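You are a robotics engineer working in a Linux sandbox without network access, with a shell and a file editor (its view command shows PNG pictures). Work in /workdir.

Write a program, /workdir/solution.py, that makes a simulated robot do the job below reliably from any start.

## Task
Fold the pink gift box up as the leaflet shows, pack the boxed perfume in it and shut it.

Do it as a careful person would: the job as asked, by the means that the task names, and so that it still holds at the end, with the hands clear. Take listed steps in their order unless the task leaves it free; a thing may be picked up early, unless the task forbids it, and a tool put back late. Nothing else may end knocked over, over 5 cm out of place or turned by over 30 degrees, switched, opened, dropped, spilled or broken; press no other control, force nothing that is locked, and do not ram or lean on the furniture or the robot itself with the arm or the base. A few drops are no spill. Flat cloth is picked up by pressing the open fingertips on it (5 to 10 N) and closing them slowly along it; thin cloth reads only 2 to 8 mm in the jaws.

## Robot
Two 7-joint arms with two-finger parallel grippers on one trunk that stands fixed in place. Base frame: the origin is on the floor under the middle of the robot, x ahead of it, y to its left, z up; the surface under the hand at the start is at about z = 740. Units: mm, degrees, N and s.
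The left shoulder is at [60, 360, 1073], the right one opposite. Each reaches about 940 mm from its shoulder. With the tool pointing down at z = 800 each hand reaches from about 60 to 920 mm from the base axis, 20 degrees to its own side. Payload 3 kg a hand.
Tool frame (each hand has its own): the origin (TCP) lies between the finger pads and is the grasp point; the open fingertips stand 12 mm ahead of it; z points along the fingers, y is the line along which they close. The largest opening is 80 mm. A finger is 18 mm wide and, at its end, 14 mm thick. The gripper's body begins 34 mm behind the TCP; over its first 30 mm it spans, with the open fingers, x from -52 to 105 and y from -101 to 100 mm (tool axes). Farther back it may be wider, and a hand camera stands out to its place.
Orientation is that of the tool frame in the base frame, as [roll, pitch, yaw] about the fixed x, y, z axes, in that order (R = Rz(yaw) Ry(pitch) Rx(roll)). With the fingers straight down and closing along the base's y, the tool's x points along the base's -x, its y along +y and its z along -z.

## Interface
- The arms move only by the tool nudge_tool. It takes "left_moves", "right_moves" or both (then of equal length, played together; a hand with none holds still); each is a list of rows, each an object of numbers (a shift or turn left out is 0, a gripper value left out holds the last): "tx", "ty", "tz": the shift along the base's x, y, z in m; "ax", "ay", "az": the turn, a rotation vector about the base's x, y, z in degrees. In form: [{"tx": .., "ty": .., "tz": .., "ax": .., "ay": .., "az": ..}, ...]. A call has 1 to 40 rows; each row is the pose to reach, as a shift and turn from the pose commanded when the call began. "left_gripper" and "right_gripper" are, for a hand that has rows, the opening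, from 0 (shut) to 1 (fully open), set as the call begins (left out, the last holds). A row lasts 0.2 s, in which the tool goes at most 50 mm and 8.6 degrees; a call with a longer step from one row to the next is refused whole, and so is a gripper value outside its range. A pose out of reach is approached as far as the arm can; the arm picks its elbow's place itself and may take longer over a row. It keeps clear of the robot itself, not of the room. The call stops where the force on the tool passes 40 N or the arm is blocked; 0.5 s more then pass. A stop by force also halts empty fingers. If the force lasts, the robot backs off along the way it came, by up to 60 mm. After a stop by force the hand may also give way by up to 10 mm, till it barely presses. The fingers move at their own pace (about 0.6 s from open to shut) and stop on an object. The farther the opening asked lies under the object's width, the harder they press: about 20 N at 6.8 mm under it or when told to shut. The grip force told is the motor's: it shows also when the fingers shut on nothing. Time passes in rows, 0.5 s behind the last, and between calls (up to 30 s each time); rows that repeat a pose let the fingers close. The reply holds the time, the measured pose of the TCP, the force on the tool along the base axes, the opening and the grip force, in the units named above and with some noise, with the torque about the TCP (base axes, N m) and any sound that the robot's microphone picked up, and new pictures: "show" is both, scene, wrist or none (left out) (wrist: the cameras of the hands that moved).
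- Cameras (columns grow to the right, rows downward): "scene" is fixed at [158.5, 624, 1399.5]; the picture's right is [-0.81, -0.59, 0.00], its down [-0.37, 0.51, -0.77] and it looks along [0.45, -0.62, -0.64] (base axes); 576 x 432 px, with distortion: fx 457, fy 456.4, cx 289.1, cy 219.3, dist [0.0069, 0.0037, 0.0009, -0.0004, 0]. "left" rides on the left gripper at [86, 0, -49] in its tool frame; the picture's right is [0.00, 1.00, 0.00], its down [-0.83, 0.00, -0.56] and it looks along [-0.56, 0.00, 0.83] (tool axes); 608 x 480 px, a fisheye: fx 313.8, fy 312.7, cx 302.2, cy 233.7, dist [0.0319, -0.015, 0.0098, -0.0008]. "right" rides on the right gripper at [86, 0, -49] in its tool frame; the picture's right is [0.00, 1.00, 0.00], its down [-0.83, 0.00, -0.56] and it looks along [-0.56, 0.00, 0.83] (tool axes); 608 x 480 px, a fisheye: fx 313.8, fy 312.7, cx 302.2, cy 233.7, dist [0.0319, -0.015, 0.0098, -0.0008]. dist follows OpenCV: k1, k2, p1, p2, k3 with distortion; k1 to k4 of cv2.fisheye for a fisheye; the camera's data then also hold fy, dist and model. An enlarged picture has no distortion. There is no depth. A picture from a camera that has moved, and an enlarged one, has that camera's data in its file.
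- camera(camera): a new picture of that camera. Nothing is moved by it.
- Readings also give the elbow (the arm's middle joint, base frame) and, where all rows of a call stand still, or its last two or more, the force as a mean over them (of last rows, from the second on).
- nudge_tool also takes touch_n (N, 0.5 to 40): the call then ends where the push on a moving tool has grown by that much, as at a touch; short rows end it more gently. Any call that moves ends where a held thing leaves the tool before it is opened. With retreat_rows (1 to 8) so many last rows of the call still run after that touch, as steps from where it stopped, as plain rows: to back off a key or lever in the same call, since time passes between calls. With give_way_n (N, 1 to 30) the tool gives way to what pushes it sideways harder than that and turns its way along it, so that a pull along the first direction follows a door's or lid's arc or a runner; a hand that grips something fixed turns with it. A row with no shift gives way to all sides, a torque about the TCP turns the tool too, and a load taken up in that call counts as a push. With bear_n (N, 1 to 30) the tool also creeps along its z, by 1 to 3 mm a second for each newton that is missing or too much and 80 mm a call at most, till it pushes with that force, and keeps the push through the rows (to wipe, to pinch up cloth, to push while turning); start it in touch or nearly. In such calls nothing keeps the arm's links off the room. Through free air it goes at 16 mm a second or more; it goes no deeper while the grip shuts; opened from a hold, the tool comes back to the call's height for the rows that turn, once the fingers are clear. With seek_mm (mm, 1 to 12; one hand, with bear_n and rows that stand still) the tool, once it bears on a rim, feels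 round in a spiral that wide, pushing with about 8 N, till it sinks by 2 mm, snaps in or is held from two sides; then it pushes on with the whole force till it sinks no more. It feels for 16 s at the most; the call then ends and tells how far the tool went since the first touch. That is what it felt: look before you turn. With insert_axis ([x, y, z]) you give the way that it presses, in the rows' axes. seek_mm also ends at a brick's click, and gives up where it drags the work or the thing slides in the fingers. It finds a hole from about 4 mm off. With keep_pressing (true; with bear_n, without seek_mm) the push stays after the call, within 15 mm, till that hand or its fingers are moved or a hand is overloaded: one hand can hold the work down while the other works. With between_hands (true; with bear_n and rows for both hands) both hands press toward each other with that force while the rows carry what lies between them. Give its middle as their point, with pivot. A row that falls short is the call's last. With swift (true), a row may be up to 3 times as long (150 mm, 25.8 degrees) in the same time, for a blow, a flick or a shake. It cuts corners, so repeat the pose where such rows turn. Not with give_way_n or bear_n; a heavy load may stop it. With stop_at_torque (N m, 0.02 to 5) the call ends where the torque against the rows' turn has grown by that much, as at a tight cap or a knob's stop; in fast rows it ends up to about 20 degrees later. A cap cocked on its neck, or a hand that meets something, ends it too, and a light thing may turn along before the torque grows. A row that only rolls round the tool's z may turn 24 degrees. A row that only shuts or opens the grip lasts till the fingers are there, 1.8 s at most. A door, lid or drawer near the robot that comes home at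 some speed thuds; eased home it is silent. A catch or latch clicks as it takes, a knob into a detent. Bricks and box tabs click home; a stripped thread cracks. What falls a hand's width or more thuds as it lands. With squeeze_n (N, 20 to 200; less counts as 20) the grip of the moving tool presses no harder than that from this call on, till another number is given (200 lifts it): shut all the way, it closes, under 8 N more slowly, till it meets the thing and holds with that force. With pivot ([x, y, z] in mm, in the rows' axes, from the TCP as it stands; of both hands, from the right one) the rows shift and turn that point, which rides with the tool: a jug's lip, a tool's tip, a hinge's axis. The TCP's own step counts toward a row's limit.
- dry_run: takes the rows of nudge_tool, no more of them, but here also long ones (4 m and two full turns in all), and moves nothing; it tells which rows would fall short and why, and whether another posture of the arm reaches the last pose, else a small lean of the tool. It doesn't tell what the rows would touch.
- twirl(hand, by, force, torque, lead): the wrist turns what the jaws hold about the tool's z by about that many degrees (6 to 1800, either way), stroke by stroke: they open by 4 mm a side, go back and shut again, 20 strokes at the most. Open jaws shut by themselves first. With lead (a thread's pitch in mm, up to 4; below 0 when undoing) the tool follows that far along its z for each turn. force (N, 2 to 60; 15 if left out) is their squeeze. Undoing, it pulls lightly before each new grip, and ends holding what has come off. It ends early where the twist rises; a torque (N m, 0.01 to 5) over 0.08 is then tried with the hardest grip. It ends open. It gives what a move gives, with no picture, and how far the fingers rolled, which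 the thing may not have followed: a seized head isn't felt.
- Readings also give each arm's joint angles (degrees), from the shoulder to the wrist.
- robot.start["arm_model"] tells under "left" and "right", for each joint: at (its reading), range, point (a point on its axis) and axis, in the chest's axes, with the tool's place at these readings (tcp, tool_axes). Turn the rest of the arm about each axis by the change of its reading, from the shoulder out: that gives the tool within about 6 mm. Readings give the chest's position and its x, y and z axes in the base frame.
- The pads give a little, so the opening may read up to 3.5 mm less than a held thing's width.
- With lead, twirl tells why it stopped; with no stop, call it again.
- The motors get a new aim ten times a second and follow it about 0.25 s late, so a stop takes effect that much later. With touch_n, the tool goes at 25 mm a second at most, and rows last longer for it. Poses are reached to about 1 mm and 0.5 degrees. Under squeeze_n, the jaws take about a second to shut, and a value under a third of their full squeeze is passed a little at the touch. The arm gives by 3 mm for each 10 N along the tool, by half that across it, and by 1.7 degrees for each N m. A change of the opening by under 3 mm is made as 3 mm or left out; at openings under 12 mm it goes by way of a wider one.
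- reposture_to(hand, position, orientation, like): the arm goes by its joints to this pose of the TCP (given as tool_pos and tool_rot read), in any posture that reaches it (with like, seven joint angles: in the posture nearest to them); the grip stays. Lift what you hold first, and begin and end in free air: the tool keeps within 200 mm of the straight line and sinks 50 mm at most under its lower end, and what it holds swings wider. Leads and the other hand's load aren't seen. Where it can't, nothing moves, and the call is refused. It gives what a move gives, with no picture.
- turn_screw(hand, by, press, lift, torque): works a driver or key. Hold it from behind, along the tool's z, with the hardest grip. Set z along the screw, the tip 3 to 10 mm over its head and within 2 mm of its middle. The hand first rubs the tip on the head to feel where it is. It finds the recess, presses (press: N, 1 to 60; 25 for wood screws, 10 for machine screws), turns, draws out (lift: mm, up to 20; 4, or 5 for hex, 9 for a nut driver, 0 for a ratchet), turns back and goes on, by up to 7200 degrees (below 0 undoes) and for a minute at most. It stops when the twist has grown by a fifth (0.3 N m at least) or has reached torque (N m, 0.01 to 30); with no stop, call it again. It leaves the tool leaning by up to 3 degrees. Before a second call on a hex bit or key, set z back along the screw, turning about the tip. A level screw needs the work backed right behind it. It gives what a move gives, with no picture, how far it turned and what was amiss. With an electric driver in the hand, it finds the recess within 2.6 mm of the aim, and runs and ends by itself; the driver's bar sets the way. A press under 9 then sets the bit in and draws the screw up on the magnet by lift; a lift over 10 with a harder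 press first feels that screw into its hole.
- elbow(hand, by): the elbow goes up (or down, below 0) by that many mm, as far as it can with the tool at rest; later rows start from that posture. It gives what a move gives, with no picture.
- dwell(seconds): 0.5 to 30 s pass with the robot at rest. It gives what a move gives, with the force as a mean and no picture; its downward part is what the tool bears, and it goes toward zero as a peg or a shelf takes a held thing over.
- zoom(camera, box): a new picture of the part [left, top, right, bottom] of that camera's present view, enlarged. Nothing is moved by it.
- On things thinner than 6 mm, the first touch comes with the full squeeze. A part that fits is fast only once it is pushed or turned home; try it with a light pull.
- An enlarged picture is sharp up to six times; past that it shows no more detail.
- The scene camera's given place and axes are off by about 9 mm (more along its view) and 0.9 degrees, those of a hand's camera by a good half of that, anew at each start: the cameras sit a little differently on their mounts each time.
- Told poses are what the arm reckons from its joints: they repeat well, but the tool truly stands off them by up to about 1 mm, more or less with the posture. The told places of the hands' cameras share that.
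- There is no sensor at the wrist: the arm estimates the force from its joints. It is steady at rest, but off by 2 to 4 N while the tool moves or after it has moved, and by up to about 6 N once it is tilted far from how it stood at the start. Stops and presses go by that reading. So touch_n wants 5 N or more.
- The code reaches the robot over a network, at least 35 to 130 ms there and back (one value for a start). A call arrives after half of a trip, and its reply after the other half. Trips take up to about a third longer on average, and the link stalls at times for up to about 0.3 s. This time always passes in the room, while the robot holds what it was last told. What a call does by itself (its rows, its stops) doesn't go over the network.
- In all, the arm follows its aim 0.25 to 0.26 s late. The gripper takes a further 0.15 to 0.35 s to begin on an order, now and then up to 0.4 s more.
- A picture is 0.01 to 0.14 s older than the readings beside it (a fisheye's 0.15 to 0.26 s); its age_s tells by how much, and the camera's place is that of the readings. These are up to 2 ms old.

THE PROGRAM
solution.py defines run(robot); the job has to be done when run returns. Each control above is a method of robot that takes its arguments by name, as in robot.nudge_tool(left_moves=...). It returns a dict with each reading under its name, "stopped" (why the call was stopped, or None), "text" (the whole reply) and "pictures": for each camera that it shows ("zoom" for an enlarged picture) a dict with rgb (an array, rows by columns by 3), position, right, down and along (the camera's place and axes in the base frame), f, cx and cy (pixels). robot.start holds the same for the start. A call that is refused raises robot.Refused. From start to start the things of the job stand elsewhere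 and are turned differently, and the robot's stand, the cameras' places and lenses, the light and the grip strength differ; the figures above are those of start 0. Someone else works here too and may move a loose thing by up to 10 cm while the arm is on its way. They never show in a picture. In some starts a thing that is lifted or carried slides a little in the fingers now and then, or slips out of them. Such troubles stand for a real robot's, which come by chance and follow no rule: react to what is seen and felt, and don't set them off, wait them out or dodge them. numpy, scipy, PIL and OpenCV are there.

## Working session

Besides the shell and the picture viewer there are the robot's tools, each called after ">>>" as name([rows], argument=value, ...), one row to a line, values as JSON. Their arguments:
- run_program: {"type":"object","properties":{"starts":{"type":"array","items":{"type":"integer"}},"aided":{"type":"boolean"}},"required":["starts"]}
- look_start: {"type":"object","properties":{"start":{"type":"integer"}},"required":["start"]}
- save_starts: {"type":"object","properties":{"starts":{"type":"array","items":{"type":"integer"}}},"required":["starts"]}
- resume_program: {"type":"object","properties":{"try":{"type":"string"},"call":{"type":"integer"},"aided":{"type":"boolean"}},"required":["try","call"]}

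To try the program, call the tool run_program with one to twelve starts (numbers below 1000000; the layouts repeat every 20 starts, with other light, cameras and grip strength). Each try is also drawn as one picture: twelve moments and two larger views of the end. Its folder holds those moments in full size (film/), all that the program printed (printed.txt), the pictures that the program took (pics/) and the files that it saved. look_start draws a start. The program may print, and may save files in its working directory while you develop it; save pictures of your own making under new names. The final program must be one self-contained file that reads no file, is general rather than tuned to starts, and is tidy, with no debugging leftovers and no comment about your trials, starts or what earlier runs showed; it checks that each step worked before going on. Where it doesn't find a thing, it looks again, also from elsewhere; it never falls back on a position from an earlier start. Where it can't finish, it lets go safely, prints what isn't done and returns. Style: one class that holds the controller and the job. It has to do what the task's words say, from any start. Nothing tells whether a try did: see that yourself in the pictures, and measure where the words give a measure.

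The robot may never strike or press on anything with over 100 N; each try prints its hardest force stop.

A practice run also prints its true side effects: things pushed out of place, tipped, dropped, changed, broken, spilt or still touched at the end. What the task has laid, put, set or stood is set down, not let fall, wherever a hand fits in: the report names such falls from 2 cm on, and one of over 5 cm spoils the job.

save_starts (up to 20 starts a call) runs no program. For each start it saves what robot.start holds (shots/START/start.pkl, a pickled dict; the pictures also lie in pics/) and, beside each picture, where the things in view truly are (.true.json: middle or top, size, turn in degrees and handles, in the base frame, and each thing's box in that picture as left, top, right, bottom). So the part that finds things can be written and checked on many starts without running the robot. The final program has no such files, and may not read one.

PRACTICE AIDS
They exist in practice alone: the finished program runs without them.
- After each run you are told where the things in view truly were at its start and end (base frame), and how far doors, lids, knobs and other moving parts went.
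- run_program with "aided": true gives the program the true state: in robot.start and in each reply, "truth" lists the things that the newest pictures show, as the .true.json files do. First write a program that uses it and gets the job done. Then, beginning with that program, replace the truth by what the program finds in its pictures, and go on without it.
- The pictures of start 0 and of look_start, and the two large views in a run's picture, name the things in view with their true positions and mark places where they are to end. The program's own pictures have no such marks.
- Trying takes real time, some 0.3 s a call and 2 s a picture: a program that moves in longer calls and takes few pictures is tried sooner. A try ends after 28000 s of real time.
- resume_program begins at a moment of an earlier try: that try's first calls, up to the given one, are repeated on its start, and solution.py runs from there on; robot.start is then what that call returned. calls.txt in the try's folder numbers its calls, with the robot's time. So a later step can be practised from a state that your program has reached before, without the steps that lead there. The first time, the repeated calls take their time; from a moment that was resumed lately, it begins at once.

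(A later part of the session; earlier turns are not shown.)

```bash
cd /workdir; cmp solution.py old/final_047.py && echo "solution.py = final_047"; awk '/## shut_lid 0/,/## shut_lid 1/' runs/049_start119/log.txt | sed -E 's/ (lt|rt|li|ri)=[0-9]+//g' | cut -c1-170 | head -12; echo; grep -E "hold_rim|look#" runs/049_start119/log.txt | tail -14 | sed -E 's/ (lt|rt|li|ri)=[0-9]+//g' | cut -c1-150; echo; awk '/## fold_back_ear\(1,\) 0/,/## fold_front_ear\(1,\) 1/' runs/049_start119/log.txt | cut -c1-150 | head -24
```

```text
solution.py = final_047
## shut_lid 0
[366] stand_by:865 t=659 L F=-2,0,1 R p=200,-19,232 o=79.8 F=-1,-0,-1 | LID=-56 lw=94 | d=6,2,1
   look#40 q=0.70 place=456.1,66.9,-90.0  err=-1.1,-1.0,0.1
[369] raise_lid:530 t=663 L F=-1,-1,1 R p=-0,165,115 o=39.9 F=-1,-1,0 | LID=-56 TUCK=73 lw=94 rw=93 | d=2,1,-0
[370] raise_lid:531 t=666 L F=-0,-2,1 R p=1,3,132 o=39.9 F=-0,1,-2 | LID=-18 TUCK=73 lw=93 rw=93 | d=2,-91,-0
[371] raise_lid:532 t=669 L p=-103,-8,50 o=57.9 F=-0,-2,1 R p=1,3,133 o=39.9 F=-0,1,-3 | LID=-18 TUCK=73 lw=93 rw=93 | d=2,-91,-0
[372] raise_lid:533 t=670 L F=-1,-0,-0 R p=1,76,234 o=39.9 F=-1,-1,0 | LID=-35 TUCK=73 lw=93 rw=93 | d=2,-91,-0
[373] stand_by:865 t=673 L F=-0,0,1 R p=200,-21,232 o=79.8 F=0,0,0 | LID=-35 TUCK=73 lw=93 rw=93 | d=2,-91,-0
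   look#41 q=0.20,0.05 place=458.8,65.7,-89.5 LID=26/-35 err=-0.1,93.7,0.6
[376] tuck_lid:545 t=679 L F=-2,0,0 R p=-0,-7,157 o=79.8 F=-1,-0,1 | LID=-35 TUCK=73 lw=93 rw=93 | d=0,-94,-1
[377] tuck_lid:546 t=681 L F=-2,-0,0 R p=0,-58,128 o=79.8 F=-1,2,0 | LID=-51 TUCK=99 lw=93 rw=93 | d=0,-151,-0
[378] tuck_lid:548 t=683 L F=-2,-1,-0 R p=0,-40,128 o=60.0 F=-0,1,-1 | LID=-56 lw=93 rw=93 | d=0,-152,-1

   look#29 q=0.56 place=455.3,73.3,-90.3 B=89/89 lo=89 err=0.1,-0.8,0.4
   look#30 q=0.63 place=455.3,73.3,-90.3 lw=93 err=-0.8,-1.0,0.6
[304] hold_rim:623 t=552 L p=-97,-8,81 o=57.9 F=-1,-1,2 R F=-2,1,14 | lw=94 | d=1,1,-1
[305] hold_rim:625 t=554 L p=-97,-8,71 o=57.9 F=-2,-2,2 R F=-1,1,13 | lw=94 | d=1,1,-1
[306] hold_rim:626 t=555 L p=-97,-7,70 o=57.9 F=-3,-1,19 R F=-1,2,13 bear=20 | lw=94 | d=1,1,-1
   look#31 q=0.55 place=455.7,72.4,-90.6  err=-0.0,-0.6,0.5
   look#32 q=0.69 place=455.7,72.4,-90.6 rw=93/93 err=-1.1,-0.3,0.2
   look#33 q=0.79 place=455.4,71.5,-91.0 LID=-56/-56 TUCK=73/73 err=-1.3,0.2,0.3
   look#40 q=0.70 place=456.1,66.9,-90.0  err=-1.1,-1.0,0.1
   look#41 q=0.20,0.05 place=458.8,65.7,-89.5 LID=26/-35 err=-0.1,93.7,0.6
   look#42 q=0.03,0.05 place=458.8,65.7,-89.5 LID=26/-27 TUCK=75/73 err=1.1,144.3,-0.1
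   look#43 q=0.02,0.12 place=458.8,65.7,-89.5 LID=26 TUCK=75 err=1.1,144.4,-0.1
   look#44 q=0.02,0.13 place=458.8,65.7,-89.5 LID=26 TUCK=75 err=1.1,144.4,-0.1
   look#45 q=0.04,0.05 place=458.8,65.7,-89.5 LID=26 TUCK=75 err=1.1,144.4,-0.1

## fold_back_ear(1,) 0
[129] hold_panel:594 t=240 L p=-190,0,113 o=66.0 F=1,-1,1 R F=2,-3,22 | F=78 lfe=85 rfe=-5 lbe=83 rbe=-7 | d=-0,1,-0
[130] press:564 t=242 L p=-184,0,15 o=66.0 F=-2,-3,17 R F=3,-2,21 | F=78 lfe=85 rfe=-5 lbe=83 rbe=-7 | d=-0,1,-0
[131] press:565 t=244 L p=-184,0,15 o=66.0 F=-2,-3,21 R F=2,-2,20 bear=22 | F=78 lfe=85 rfe=-5 lbe=83 rbe=-7 | d=-0,1,-0
[132] release:645 t=246 L F=-2,-4,21 R p=185,-0,87 o=65.7 F=-1,-0,-0 | F=78 lfe=85 rfe=-5 lbe=83 rbe=-7 | d=-0,1,-0
[133] stand_by:865 t=248 L F=-3,-5,22 R p=200,-20,233 o=79.5 F=0,0,-1 | F=78 B=68 lfe=85 rfe=-5 lbe=83 | d=-0,1,-0
   look#17 q=0.51 place=453.9,70.1,-92.3  err=-0.1,-0.3,0.4
[136] raise_back_wall:339 t=253 L F=-3,-4,21 R p=30,165,194 o=9.0 F=0,-1,-1 | F=78 B=68 lfe=85 lbe=83 rbe=-7 | d=0,0,-0
[137] raise_back_wall:340 t=255 L F=-3,-4,21 R p=31,39,207 o=0.0 F=1,1,0 | F=78 B=93 LID=7 lfe=85 rfe=-5 lbe=83 rbe=-7 | d=0,0,-0
[138] raise_back_wall:341 t=257 L p=-183,0,15 o=66.0 F=-3,-5,21 R p=30,39,207 o=0.0 F=1,1,1 | F=78 B=93 LID=7 lfe=85 rfe=-5 lbe=83 rbe=-7 | d=0,0,-0
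[139] raise_back_wall:342 t=260 L F=-4,-5,24 R p=191,90,271 o=0.0 F=1,-0,-1 | F=78 B=83 lfe=85 lbe=83 rbe=-7 | d=0,0,-0
[140] stand_by:865 t=262 L F=-3,-5,21 R p=200,-19,233 o=79.8 F=0,-1,-2 | F=78 B=83 lfe=85 rfe=-5 lbe=83 | d=0,0,-0
   look#18 q=0.55 place=453.3,70.2,-92.3 B=82/83 err=-0.2,-0.8,0.5
[143] fold_back_ear:296 t=268 L F=-3,-5,21 R p=135,46,23 o=48.9 F=-1,-1,-1 | B=82 lfe=85 rfe=-5 lbe=83 rbe=-7 | d=0,1,-0
[144] fold_back_ear:297 t=270 L F=-3,-4,21 R p=118,-5,20 o=49.2 F=1,1,-0 | F=78 B=85 lfe=85 rfe=-5 lbe=83 rbe=63 | d=0,1,-1
[145] fold_back_ear:298 t=271 L p=-183,1,15 o=66.0 F=-3,-4,21 R p=118,-5,20 o=49.2 F=1,1,-0 | F=78 B=85 lfe=85 rfe=-5 lbe=83 rbe=63 | d=0,1,-1
[146] fold_back_ear:299 t=274 L F=-2,-4,19 R p=90,-3,36 o=49.2 F=2,2,-2 | F=78 B=83 lfe=85 rfe=-5 lbe=83 rbe=66 | d=0,1,-1
[147] fold_back_ear:301 t=277 L F=-3,-5,21 R p=29,26,39 o=49.2 F=-0,-2,-2 | F=78 B=70 lfe=85 rfe=-5 lbe=83 rbe=143 | d=0,1,-1
[148] fold_back_ear:303 t=281 L p=-183,1,15 o=66.0 F=-3,-4,21 R p=30,27,40 o=48.9 F=-1,-2,-2 | F=78 B=69 lfe=85 rfe=-5 lbe=83 rbe=143 | d=0,1,-1
[149] fold_back_ear:304 t=283 L F=-3,-5,20 R p=70,15,41 o=48.9 F=0,-0,0 | F=78 B=69 lfe=85 rfe=-5 lbe=83 rbe=83 | d=0,1,-1
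[150] fold_back_ear:305 t=285 L F=-3,-5,21 R p=130,-80,142 o=48.9 F=-1,-1,-0 | F=78 lfe=85 rfe=-5 lbe=83 rbe=83 | d=0,1,-1
[151] stand_by:865 t=287 L F=-4,-5,24 R p=200,-20,232 o=80.1 F=-0,1,-2 | F=78 B=69 lfe=85 rfe=-5 lbe=83 rbe=83 | d=0,1,-1
   look#19 q=0.62 place=453.6,70.1,-92.5 B=69/69 rbe=84/83 err=-0.2,-0.3,0.5
   q l -57,48,58,142,-82,40,-23 sw=41 r -66,58,103,142,-60,72,13 sw=59 place 454,70,-92
```

```bash
cd /workdir && wc -l src/*.py solution.py && cat mk.sh && cat src/a_head.py src/b_job.py
```

```text
   121 src/a_head.py
   653 src/b_job.py
   152 src/c_move.py
   101 src/d_see.py
    94 src/dbg.py
   234 src/e_fit.py
    14 src/mock.py
    15 src/x1.py
     4 src/z_tail.py
  1265 solution.py
  2653 total
#!/bin/bash
# ./mk.sh            -> final;   ./mk.sh dbg.py [more] -> development build
cd /workdir/src; if [ $# = 0 ]; then cat a_head.py b_job.py c_move.py d_see.py e_fit.py z_tail.py; else cat a_head.py b_job.py c_move.py d_see.py e_fit.py "$@"; fi > /workdir/solution.py
"""Folds the pink gift box, packs the boxed perfume in it and shuts it.

Lengths are in mm and angles in degrees. The work is planned in the box's frame: its origin is on
the table under the middle of the box's floor, x runs along the front wall to the right, y runs
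toward the lid and z up. A side is -1 (left) or 1 (right), for a hand as for a part of the box.
"""
import re
from contextlib import suppress
from functools import partial
from types import SimpleNamespace

import cv2
import numpy as np
from scipy.ndimage import map_coordinates
from scipy.spatial import cKDTree
from scipy.spatial.transform import Rotation

LEFT, RIGHT = -1, 1
SIDES = {LEFT: 'left', RIGHT: 'right'}
TABLE_Z = 740.0
SQUARE = -90.0                  # the box's yaw when its front wall faces the robot
WORK_PLACE = (500.0, 70.0)      # where both arms get round the box best
NEAREST = 385.0                 # the arms cannot work on a box that lies nearer
VIEWPOINTS = ((470, 50), (540, 130), (500, -20), (450, 110))
TRIES = 4

BATCH = 20                      # rows in one call
GIVE = 0.3                      # how far the arm yields along the tool, in mm for each N
EASY_REACH = 540.0              # from the shoulder to a hand that points down
MOUNT_SPREADS = (4, 4, 5, 0.5, 0.5, 0.5)
TIP = 12.0                      # from the TCP to the fingertips
EDGE = 8.7                      # half a finger's width
BACK = 13.5                     # from a finger's pad to its back

CARD = 3.0
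FLOOR_Y = 54.0                  # creases of the front and back wall
WALL_X = 88.3                   # creases of the outer side walls
RIM = 59.4                      # height of the creases on top of the walls
LID = 104.7
PERFUME = (105.0, 45.0, 32.0)
POSTURES = ((0, 0, 16), (0, 90, 22.5))      # pitch, roll and height of the perfume on its back and on its side

EAR = [(85, 57), (131, 57), (135, 61), (135, 94), (110, 107.5), (85, 109.5)]
WING = [(77, 114.5), (87, 116), (97, 122), (107, 133), (116, 146), (124, 160), (124, 194), (77, 210)]
FLAP = [(72, 216.6), (72, 247), (70, 256), (63, 264), (52, 268)]

# Each panel of the flat blank: the panel it hangs on, a point and the axis of its crease, its outline.
PANELS = {
    'floor': (None, (0, 0), (0, 0), [(-88.3, -54), (88.3, -54), (88.3, 54), (-88.3, 54)]),
    'front wall': ('floor', (0, -54), (-1, 0), [(-85, -112.3), (85, -112.3), (85, -54), (-85, -54)]),
    'back wall': ('floor', (0, 54), (1, 0), [(-85, 54), (85, 54), (85, 111.9), (-85, 111.9)]),
    'lid': ('back wall', (0, 111.9), (1, 0), [(-77, 111.9), (77, 111.9), (77, 216.6), (-77, 216.6)]),
    'tuck flap': ('lid', (0, 216.6), (1, 0), FLAP + [(-x, y) for x, y in FLAP[::-1]]),
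    **{f'{word} {name}': (parent.format(word), (side * crease, 0), (0, -side),
                          [(side * x, y) for x, y in outline[::side]])
       for side, word in SIDES.items() for name, parent, crease, outline in (
           ('front ear', 'front wall', 85, [(x, -y) for x, y in EAR[::-1]]),
           ('back ear', 'back wall', 85, EAR),
           ('outer wall', 'floor', 88.3, [(88.3, -55), (146.3, -55), (146.3, 55), (88.3, 55)]),
           ('wall top', '{} outer wall', 146.3, [(146.3, -51), (153, -51), (153, 51), (146.3, 51)]),
           ('inner wall', '{} wall top', 153, [(153, -51), (209, -48), (209, 48), (153, 51)]),
           ('lid wing', 'lid', 77, WING))},
}


def sin(angle):
    return np.sin(np.radians(angle))


def cos(angle):
    return np.cos(np.radians(angle))


def unit(vector):
    return np.asarray(vector, float) / np.linalg.norm(vector, axis=-1, keepdims=True)


def turn(vector):
    """The matrix of a rotation vector."""
    return Rotation.from_rotvec(vector, degrees=True).as_matrix()


def turn_between(start, end):
    return Rotation.from_matrix(end @ start.T).as_rotvec(degrees=True)


def hand(heading=-90, lean=0, toward=0):
    """Axes of a hand that points down, its camera toward `heading`, its wrist leaning `toward`."""
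    down = np.array([[cos(heading), sin(heading), 0], [sin(heading), -cos(heading), 0], [0, 0, -1]])
    return turn([-lean * sin(toward), lean * cos(toward), 0]) @ down


def outward(side):
    """The heading that leads away from the box on that side."""
    return 90 * side - 90


class GiftBoxPacker:
    """A step raises InterruptedError where it has to be broken off; it is then tried again."""

    def __init__(self, robot):
        self.robot = robot
        self.reading = robot.start
        self.aim = {side: self.measured(side) for side in SIDES}
        self.holds = {}
        self.clicks = 0
        self.place = np.array([*WORK_PLACE, SQUARE])
        self.angles = dict.fromkeys(PANELS, 0.0)
        self.bent = {}                  # creases bent since the last look, with the angles expected
        self.loose = {'lid'}            # creases that may spring or sag
        self.mounts = {side: np.zeros(6) for side in SIDES}
        self.resting = 'floor'
        outlines = [outline for *_, outline in PANELS.values()]
        self.blank = self.make_shape('pink', outlines, CARD, self.is_crease, self.panel_poses)
        outline = np.multiply([(-1, -1), (1, -1), (1, 1), (-1, 1)], PERFUME[:2]) / 2
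        self.carton = self.make_shape('green', [outline], PERFUME[2], lambda *_: True, self.carton_poses)
        self.perfume = None             # x, y, yaw, pitch, roll and height of its middle
        self.underside = None           # of the held perfume, in the tool's frame
        self.viewpoints = iter(VIEWPOINTS)
        self.bench = self.work_place = self.parking = None

    # ------------------------------------------------------------------ the job

    def run(self):
        steps = [('find the blank and the perfume', self.survey),
                 ('set the perfume aside', self.park_perfume),
                 ('lay the blank square', self.square_blank),
                 ('lift the walls off the table', self.lift_walls),
                 ('bring the box to the work place', self.bring_to_work_place),
                 ('fold the front wall up', self.fold_front_wall),
                 ('fold the back wall up', self.fold_back_wall)]
        for side, word in SIDES.items():
            steps += [(f'fold the {word} back ear in', partial(self.fold_back_ear, side)),
                      (f'fold the {word} front ear in', partial(self.fold_front_ear, side))]
        steps += [(f'lock the {SIDES[side]} wall', partial(self.fold_side_wall, side)) for side in (RIGHT, LEFT)]
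        steps += [(f'fold the {SIDES[side]} lid wing', partial(self.fold_wing, side)) for side in (LEFT, RIGHT)]
        steps += [('fold the tuck flap', self.fold_flap),
                  ('pack the perfume', self.pack_perfume),
                  ('shut the lid', self.shut_lid)]
        for index, (_, step) in enumerate(steps):
            if not any(self.attempt(step, again) for again in range(TRIES)):
                self.let_go()
                print('Not done:', '; '.join(name for name, _ in steps[index:]))
                return
        print('The perfume is packed and the box is shut.')

    def attempt(self, step, again):
        """Tries a step once and tells whether it was seen to have worked."""
        try:
            if again and self.bench is not None:
                self.look_again()
            return step()
        except (InterruptedError, self.robot.Refused) as reason:
            print('Broken off:', reason)
            self.let_go()
            return False

    def park_perfume(self):
        """Sets the perfume down beyond the room that the right hand needs for folding."""
        def is_aside():
            return self.edge_points(self.carton, self.perfume)[:, 1].max() < self.parking[1] + PERFUME[0] / 2 + 20

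        if not is_aside():
            self.grasp_perfume(6)
            self.carry([(np.array([*self.perfume[:2], TABLE_Z + 9]), self.aim[RIGHT][1]),
                        (np.array([*self.parking, TABLE_Z + 9]), turn([0, 0, SQUARE]) @ hand(0))])
            self.release(RIGHT)
            self.look_for_perfume()
        return is_aside()

    def square_blank(self):
        """Slides the blank to the bench by its lid and a side wall. It slips, so this takes a few strokes."""
        def strain(spots):
            return max(abs(np.linalg.norm(self.at([*spot, 0], hand())[0][:2] - self.shoulder(side)) - EASY_REACH)
                       for side, spot in spots.items())

        for stroke in range(2 * TRIES):
            spots = min(({side: (side * 45, 170), -side: (-side * 155, 0)} for side in SIDES), key=strain)
            if self.slide(spots, self.bench, 12 + 2 * stroke):
                return True
        return False

    def lift_walls(self):
        """Creases the front and the back wall so that they stand off the table."""
        self.tip_blank_up()
        if self.angles['front wall'] < 13:
            self.release(RIGHT)
            return False
        self.lift_back_wall()
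        self.stand_by(LEFT, RIGHT)
        self.look(SIDES)
        return self.angles['front wall'] > 18 and self.angles['back wall'] > 28

    def tip_blank_up(self):
        """Pins the front wall and swings the rest up, by the friction of a finger on the flap's edge."""
        def edge(x, angle, z=0.0):
            point = [x, 286 * cos(angle) - FLOOR_Y, table + z + 286 * sin(angle)]
            return self.at(point, hand(), (0, -15 - BACK, TIP))

        table = 0.0
        self.move({LEFT: [self.at([-170, 200, 130], hand())], RIGHT: [self.at([10, -86, 70], hand())]},
                  {LEFT: 30, RIGHT: 80}, free=True)
        self.press(RIGHT, [10, -86], hand(), 'front wall', force=24)
        self.bent = {'front wall': 19}
        if self.angles['front wall'] < 22:
            self.go(LEFT, [edge(-83, 0, z) for z in (60, 15, 5, 1, -2)])
            table = np.clip(self.measured(LEFT)[0][2] - TIP - TABLE_Z, -1.5, 1.5) + 0.4
            self.go(LEFT, [edge(x, 0) for x in (-83, -77, -73, -69.5, -66.5, -64)])
            arc = [edge(np.interp(angle, [0, 20, 45, 80], [-64, -59, -58, -61]), angle)
                   for angle in (1, 2.5, 5, 8, 12, 16, 20, *np.linspace(26, 74, 9))]
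            self.go(LEFT, arc)
            self.wait(3)
            self.go(LEFT, arc[:6:-1] + [edge(-100, 26)])
        self.fly(LEFT, [self.at([-200, 200, 170], hand(-90, 35, 180))], 80)
        self.look([LEFT], resting='front wall')

    def lift_back_wall(self):
        """Gets a finger under the flap of the tipped blank, pins the floor and swings the flap up."""
        def under(x, y, z):
            return self.at([x, y, z], hand(-90, 60, 180), (EDGE, 40, -6.5))

        def swung(angle, x=-58):
            return under(x, FLOOR_Y + 190 * cos(angle), 190 * sin(angle))

        tilt = self.angles['front wall'] - 4
        y, z = 294 * cos(tilt) - FLOOR_Y, max(294 * sin(tilt), 55)
        self.bent = {'front wall': 29, 'back wall': 46}
        self.go(LEFT, [under(-175, y, z + 45), under(-150, y, z), under(-58, y, z)])
        self.release(RIGHT)
        self.press(RIGHT, [30, -22], hand(-90, 15, -90), 'floor', force=20, touch=(6, 0, TIP))
        self.go(LEFT, [swung(angle) for angle in np.linspace(28, 100, 9)])
        self.wait(2)
        self.go(LEFT, [swung(angle) for angle in np.linspace(100, 38, 6)] + [swung(38, -160)])
        self.release(RIGHT)

    def bring_to_work_place(self):
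        """With its walls off the table the blank needs less room in front and behind."""
        spots = {side: (side * 175, 0) for side in SIDES}
        return any(self.slide(spots, self.work_place, 20 + 12 * stroke) for stroke in range(TRIES + 1))

    def fold_front_wall(self):
        """Card springs back, so every crease is bent far past its place and held there a while."""
        def push(angle, gap=0):
            y, z = self.wall_face(angle, 58.3 if angle <= 90 else 48)
            return self.at([-10, -y - gap, max(z - 10.3 * (angle <= 90), 5)], hand(), (-EDGE, 0, TIP))

        self.hold_panel(RIGHT)
        start = min(self.angles['front wall'] - 5, 80)
        self.bent = {'front wall': 83}
        self.fly(LEFT, [self.above(push(start, 10), 110), push(start, 10)], 50)
        self.go(LEFT, [push(angle) for angle in (*np.linspace(start, 90, 9), *np.linspace(96, 149, 9))])
        self.wait(5)
        self.go(LEFT, [push(angle) for angle in np.linspace(149, 65, 6)] + [self.above(push(65), 130)])
        self.stand_by(LEFT)
        self.look([LEFT])
        return self.angles['front wall'] > 74

    def fold_back_wall(self):
        """Pushes the lid upright by the flap, then slides down it on to the back wall."""
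        def behind(y, z):
            return self.at([-10, y, z], hand(), (EDGE, 0, TIP))

        def push(angle, along, lean=32):
            return self.at([-10, *self.wall_face(angle, along)], hand(-90, lean, 90), (EDGE, 0, TIP))

        self.hold_panel(RIGHT)
        _, y, z = self.on_panel('tuck flap', [0, 268, -CARD / 2])
        start = min(np.degrees(np.arctan2(z, y - FLOOR_Y)), 84)
        self.bent = {'back wall': 80}
        self.fly(LEFT, [behind(y - 40, max(z + 60, 210)), behind(y + 12, z + 20), behind(y + 12, z - 15)], 0)
        self.go(LEFT, [behind(FLOOR_Y + 213 * cos(angle), 213 * sin(angle) - 13.5) for angle in np.arange(start, 86, 8)]
                + [push(95, 195, 14), push(105, 195, 28)])
        self.go(LEFT, [push(112, 170), push(118, 140), push(123, 110), push(127, 80), push(130, 60)]
                + [push(angle, 48) for angle in (133, 137, 141, 145, 149)], step=20)
        self.wait(5)
        self.go(LEFT, [push(135, 48), push(122, 60), push(115, 100), push(112, 150), push(100, 185, 24),
                       push(88, 195, 12), push(76, 200, 0), self.at([-40, 115, 240], hand(-100))])
        self.stand_by(LEFT)
        self.look([LEFT])
        return self.angles['back wall'] > 72

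    def fold_back_ear(self, side):
        """The hand turns along with the ear, so that it stays clear of the lid."""
        def push(angle, along, z, twist, gap=0):
            heading = outward(side) - side * twist
            point = self.ear_face(side, 'back', angle, along, z) + gap * np.array([side * sin(twist), cos(twist), 0])
            corner = EDGE * np.clip((angle - twist + 5) / 15, 0, 1) * (angle >= twist)
            return self.at(point, hand(heading, 25 - twist / 10, heading), (-corner, -side * 25, TIP))

        ear = f'{SIDES[side]} back ear'
        self.hold_panel(-side)
        self.stand_by(side)
        if self.angles['back wall'] < 76:
< truncated lines 309-479 >
...and_by(RIGHT, swivel=30)
        self.fly(RIGHT, [self.at([200, 20, 270], hand(0))])
        start = 90 - self.angles['back wall'] - self.angles['lid']
        lean = np.clip(self.angles['tuck flap'] - start, -10, 33)
        self.bent = {'lid': -55, 'tuck flap': 73}
        self.fly(RIGHT, [self.above(pinch(start, lean, 90), 265), pinch(start, lean, 90), pinch(start, lean)], 40)
        self.grip(RIGHT, 0, squeeze_n=40)
        self.go(RIGHT, [pinch(*point) for point in np.linspace((start, lean), (94, 33), 13)])
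        self.wait(5)
        self.go(RIGHT, [pinch(82, 30), pinch(70, 27), pinch(58, 25)])
        self.grip(RIGHT, 36)
        self.go(RIGHT, [self.shifted(RIGHT, y=-15, z=75)])
        self.stand_by(RIGHT)
        self.look([RIGHT])
        return self.angles['tuck flap'] > 40 and self.angles['lid'] < -35

    def pack_perfume(self):
        """The perfume travels just over the table and rises only beside the box."""
        def carry(*points):
            self.carry([self.at(point, hand(0), (0, 0, 0)) for point in points])

        self.hold_rim(LEFT)
        if self.is_perfume_at_box() and self.is_packed():
            return True
        self.grasp_perfume(15)
        x, y, _ = self.in_box_frame(self.carton_poses(self.perfume)[1][0])
        if x > 175:
            carry((x, y, 9), (175, -40, 9), (160, -40, 45), (152, -40, 72))
        else:
            carry((x, y, 72))
        carry((min(x, 150), -40, 72), (30, -40, 72), (0, 2, 72))
        self.release(RIGHT)
        return self.is_packed()

    def is_packed(self):
        """Looks whether the perfume lies in the box and leaves room for the lid's wings and flap."""
        self.fly(RIGHT, [self.at([-15, -20, 145], hand(0))], 80)
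        self.look_for_perfume()
        points = self.in_box_frame(self.edge_points(self.carton, self.perfume))
        return np.all((points > (-72, -44, -10)) & (points < (72, 58, RIM)))

    def is_perfume_at_box(self):
        return np.linalg.norm(self.perfume[:2] - self.place[:2]) < 90

    def shut_lid(self):
        """The lid is checked from low at the side, where a gap under it shows best."""
        self.hold_rim(LEFT)
        self.stand_by(RIGHT)
        self.look([RIGHT])
        if self.angles['lid'] < 0:
            self.raise_lid()
        self.tuck_lid()
        self.stand_by(RIGHT)
        self.fly(LEFT, [self.at([-230, 0, 85], self.level(LEFT))])
        self.wait(2)
        self.look(SIDES)
        self.stand_by(LEFT, level=True)
        return self.angles['lid'] > 86

    def raise_lid(self):
        def push(angle, back=0, up=0):
            y, z = self.lid_face(angle, LID if angle < 0 else 88, 0)
            return self.at([0, y + 2 + back, z + up - 16 * (angle < 0)], hand(), (EDGE, 0, TIP))

        start = self.angles['lid']
        self.bent = {'lid': 7}
        self.fly(RIGHT, [self.above(push(start, 15), 225), push(start, 15)], 40)
        self.go(RIGHT, [push(angle) for angle in np.linspace(start, 45, 14)])
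        self.wait(2)
        self.go(RIGHT, [push(30), push(15), push(0), push(0, 10, 75)])
        self.stand_by(RIGHT)
        self.look([RIGHT])

    def tuck_lid(self):
        """One finger tips the lid while the other bends the flap in, so that it passes inside the front wall."""
        def push(angle, along, lean=0, opening=40, off=CARD / 2):
            return self.at([0, *self.lid_face(angle, along, off)], hand(0, lean, 90), (0, -opening / 2, TIP))

        start = min(self.angles['lid'], 50)
        ready = push(start, 86, 0, 80, 20)
        self.bent = {'lid': 91, 'tuck flap': 88}
        self.fly(RIGHT, [self.above(ready, 215), ready], 80)
        self.go(RIGHT, [push(angle, np.interp(angle, [24, 53], [86, 91]), 0, 80)
                        for angle in np.linspace(start, 53, 7)])
        self.go(RIGHT, [push(53, 91, 0, opening) for opening in (70, 55, 46, 46)], 46)
        self.go(RIGHT, [push(53, along, lean, 46) for along, lean in ((88, -8), (84, -14), (78, -16), (73, -15))])
        self.go(RIGHT, [push(angle, 68, 39 - angle) for angle in (54, 54, 54, 54, 57, 60, 63, 66, 69, 71)], 40, step=10)
        self.go(RIGHT, [push(72, 69, -24), push(73, 71, -16), push(74, 72, -8), push(75, 73), push(76, 73, 8),
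                        push(77, 73, 15), push(77, 72, 18), push(77, 62, 17), push(77, 54, 15), push(77, 48, 13)])
        self.go(RIGHT, [push(angle, 48, 88.5 - angle, 40, 2.5) for angle in (80, 83, 86, 88)])
        self.bear(RIGHT, 12)
        self.release(LEFT)
        self.bear(RIGHT, 15)
        self.fly(RIGHT, [self.shifted(RIGHT, z=10), self.shifted(RIGHT, z=120)], check=False)

    # ------------------------------------------------------------------ holding things

    def press(self, side, point, axes, what, force=22, touch=(0, 0, TIP)):
        """Pins flat card to the table with the fingertips."""
        self.holds[side] = what
        self.go(side, [self.at([*point, z], axes, touch) for z in (45, 20, 10, 5, 2.5, 0.5, CARD - force / 4.5)])
        self.bear(side, force, 0.6 * self.aim[side][1][:, 2] + [0, 0, -0.4])

    def bear(self, side, force, axis=(0, 0, -1)):
        self.go(side, [self.aim[side]] * 6, bear_n=force, insert_axis=unit(axis).tolist(), keep_pressing=True)

    def slide(self, spots, goal, tolerance):
        """Tells whether the box lies square at the goal; if not, a fingertip of each hand draws it that way."""
        def poses(places, heights):
            return {side: [(self.at([*spot, z], hand(), place=place)[0], turn([0, 0, SQUARE]) @ hand(outward(side)))
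                           for place in places for z in heights] for side, spot in spots.items()}

        before = self.place
        self.move(poses([before], [170]), dict.fromkeys(SIDES, 0), free=True)
        self.look(SIDES)
        way = [*goal, SQUARE] - self.place
        if np.linalg.norm(way[:2]) < tolerance and abs(way[2]) < 6:
            return True
        if np.linalg.norm(self.place[:2] - before[:2]) < 70:
            self.move(poses([self.place], (45, 20, 10, 6, 4, 3, 2, 1, 0)))
            with suppress(InterruptedError):
                self.move(poses(self.place + np.outer([0.28, 0.56, 0.84, 1.12], way), [0]), step=7)
                self.place = self.place + way
            self.move({side: [self.shifted(side, z=z) for z in (6, 15, 40)] for side in SIDES})
        return False

    def hold_panel(self, side):
        """Holds the box by the flat side wall and frees the other hand."""
        if self.holds.get(side) != 'panel':
            axes = hand(outward(side))
            self.fly(side, [self.at([side * 190, 0, 100], axes)], 66)
            self.press(side, [side * 184, 0], axes, 'panel')
            self.hand_over(-side)

    def hold_wall(self, side):
        """Holds the box by pinching the front wall and frees the other hand."""
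        self.release(side)
        self.release(-side)
        self.stand_by(-side, side)
        self.look(SIDES)
        y = self.on_panel('front wall', [0, -95, 0])[1]
        self.fly(side, [self.wall_grasp(side, y, 70), self.wall_grasp(side, y), self.wall_grasp(side)], 40)
        self.holds[side] = 'wall'
        self.grip(side, 0, squeeze_n=40)
        if not 1 < self.opening(side) < 8:
            raise InterruptedError('the front wall is not between the fingers')
        self.angles['front wall'] = 90
        self.look([-side])

    def wall_grasp(self, side, y=-FLOOR_Y, back=0):
        return self.at([side * (48 + back * sin(25)), y, 33 + back * cos(25)], hand(outward(side), 25, outward(side)))

    def hold_rim(self, side):
        """Holds the box with level fingers on a side wall, clear of the lid, and frees the other hand."""
        def over(u, z):
            return self.at([side * u, -8, z], self.level(side), (-EDGE, 0, TIP))

        if self.holds.get(side) != 'rim':
            self.stand_by(side, level=True)
            self.fly(side, [over(130, 110), over(100, 85), over(87, 70)], 58)
            self.holds[side] = 'rim'
            self.go(side, [over(87, z) for z in (64, 61, 59)])
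            self.bear(side, 20)
            self.hand_over(-side)

    def hand_over(self, side):
        self.release(side)
        self.stand_by(side)
        self.look([side])

    def release(self, side):
        what = self.holds.pop(side, None)
        if what == 'wall':
            self.grip(side, 30, check=False)
            self.fly(side, [self.shifted(side, side * 28, -4, 65), self.shifted(side, side * 60, -50, 90)], check=False)
        elif what == 'rim':
            self.fly(side, [self.shifted(side, z=25), self.shifted(side, side * 70, 0, 60)], check=False)
            self.stand_by(side, level=True)
        elif what == 'perfume':
            self.set_down()
        elif what:
            self.fly(side, [self.shifted(side, z=z) for z in (8, 13, 18, 24, 32, 45, 80)], check=False)

    def grasp_perfume(self, height):
        """Takes the perfume by its long sides, the fingertips that far above its underside."""
        def over(z):
            heading = (self.perfume[2] - SQUARE + 110) % 180 - 110
            return np.array([*self.perfume[:2], TABLE_Z + z + TIP]), turn([0, 0, SQUARE]) @ hand(heading)

        z = 130
        for _ in range(2 * TRIES):
            self.fly(RIGHT, [over(z)], 62 if self.is_perfume_at_box() else 76)
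            self.look_for_perfume()
            miss = np.linalg.norm(over(z)[0] - self.aim[RIGHT][0])
            if z == 60 and miss < 6:
                break
            z = 60 if miss < 30 else 130
        else:
            raise InterruptedError('the perfume does not stay in place')
        self.go(RIGHT, [over(45), over(height)], step=5, touch_n=20 if self.is_perfume_at_box() else 10)
        self.grip(RIGHT, 0, rows=7, squeeze_n=20)
        if not 26 < self.opening(RIGHT) < 50:
            raise InterruptedError('the perfume is not between the fingers')
        self.holds[RIGHT] = 'perfume'
        self.underside = np.array([0, 0, TIP + height])
        self.look_in_hand()

    def carry(self, path):
        """Brings the middle of the perfume's underside along a path, and makes up for a slide in the fingers."""
        def poses(points):
            return [(point - axes @ self.underside, axes) for point, axes in points]

        self.go(RIGHT, poses(path), step=25, carrying=True)
        self.look_in_hand()
        self.go(RIGHT, poses(path[-1:]), step=10, carrying=True)

    def set_down(self):
        """Lowers the perfume till it rests and lets it go. The first touch may be the hand's on the lid."""
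        self.perfume[:2] = self.aim[RIGHT][0][:2]
        for force in (12, 8):
            if self.opening(RIGHT) > 26 and self.aim[RIGHT][0][2] > TABLE_Z + self.underside[2] + 7:
                with suppress(InterruptedError):
                    self.go(RIGHT, [self.above(self.aim[RIGHT], self.underside[2] + 1)], step=5, touch_n=force)
        self.grip(RIGHT, self.opening(RIGHT) + 12, check=False)
        self.fly(RIGHT, [self.shifted(RIGHT, z=50), self.shifted(RIGHT, y=-22, z=115)], check=False)

    def let_go(self):
        """Opens both hands and takes them clear of the box, from wherever they are."""
        for side in sorted((RIGHT, LEFT), key=self.holds.__contains__):
            try:
                self.aim[side] = position, axes = self.measured(side)
                if side in self.holds:
                    self.release(side)
                elif position[2] < TABLE_Z + 230:
                    self.grip(side, min(self.opening(side) + 20, 80), check=False)
                    away = position - 60 * axes[:, 2], axes
                    self.fly(side, [away, self.above(away, 270)], step=20, check=False)
                self.stand_by(side, level=self.is_level(side))
            except (InterruptedError, self.robot.Refused) as reason:
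                print(f'The {SIDES[side]} hand is not clear:', reason)

    # ------------------------------------------------------------------ places on the box

    def box_axes(self):
        return turn([0, 0, self.place[2]])

    def at(self, point, axes, touch=(0, 0, TIP), place=None):
        """The tool's pose that brings `touch`, a point of the tool, to a point of the box's frame."""
        x, y, yaw = self.place if place is None else place
        spin = turn([0, 0, yaw])
        return [x, y, TABLE_Z] + spin @ (point - axes @ touch), spin @ axes

    def in_box_frame(self, points):
        return (points - [*self.place[:2], TABLE_Z]) @ self.box_axes()

    def astride(self, side, opening, z):
        """Jaws over a side wall, the outer pad on its outside."""
        return self.at([side * (WALL_X + 2 - opening / 2), 0, z], hand())

    def tipped_out(self, side, pose, angle):
        """A pose swung outward about the foot of a side wall."""
        foot = self.at([side * WALL_X, 0, 0], hand(), (0, 0, 0))[0]
        spin = turn(self.box_axes() @ [0, side * angle, 0])
        return foot + spin @ (pose[0] - foot), spin @ pose[1]

    def shifted(self, side, x=0, y=0, z=0):
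        return self.aim[side][0] + self.box_axes() @ [x, y, z], self.aim[side][1]

    @staticmethod
    def above(pose, height):
        return np.array([*pose[0][:2], TABLE_Z + height]), pose[1]

    @staticmethod
    def level(side):
        return hand(outward(-side), 78, outward(side))

    def fix(self, *names):
        """Notes that these creases are locked square."""
        self.angles.update(dict.fromkeys(names, 90.0))
        self.loose -= set(names)

    @staticmethod
    def panel_frames(angles):
        """For each panel, the turn and shift from the flat blank's middle plane into the box's frame."""
        frames = {None: (np.eye(3), np.array([0, 0, CARD / 2]))}
        spins = turn([np.multiply((*axis, 0), angles[name]) for name, (_, _, axis, _) in PANELS.items()])
        for (name, (parent, point, _, _)), spin in zip(PANELS.items(), spins):
            axes, shift = frames[parent]
            frames[name] = axes @ spin, shift + axes @ ((np.eye(3) - spin) @ (*point, 0))
        return frames

    def on_panel(self, name, point):
        axes, shift = self.panel_frames(self.angles)[name]
        return axes @ point + shift

    @staticmethod
    def wall_face(angle, along):
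        """Distance from the middle and height of a point on the outside of the front or back wall."""
        return (FLOOR_Y + along * cos(angle) + CARD / 2 * sin(angle),
                CARD / 2 + along * sin(angle) - CARD / 2 * cos(angle))

    @staticmethod
    def ear_face(side, wall, angle, along, z):
        """A point on the outside of an ear whose wall leans out as a folded wall does."""
        y = FLOOR_Y + 0.14 * (z - CARD / 2) - along * sin(angle) + CARD / 2 * cos(angle)
        return np.array([side * (85 + along * cos(angle) + CARD / 2 * sin(angle)), y if wall == 'back' else -y, z])

    @staticmethod
    def lid_face(angle, along, off):
        return FLOOR_Y - along * sin(angle) + off * cos(angle), RIM + along * cos(angle) + off * sin(angle)
```

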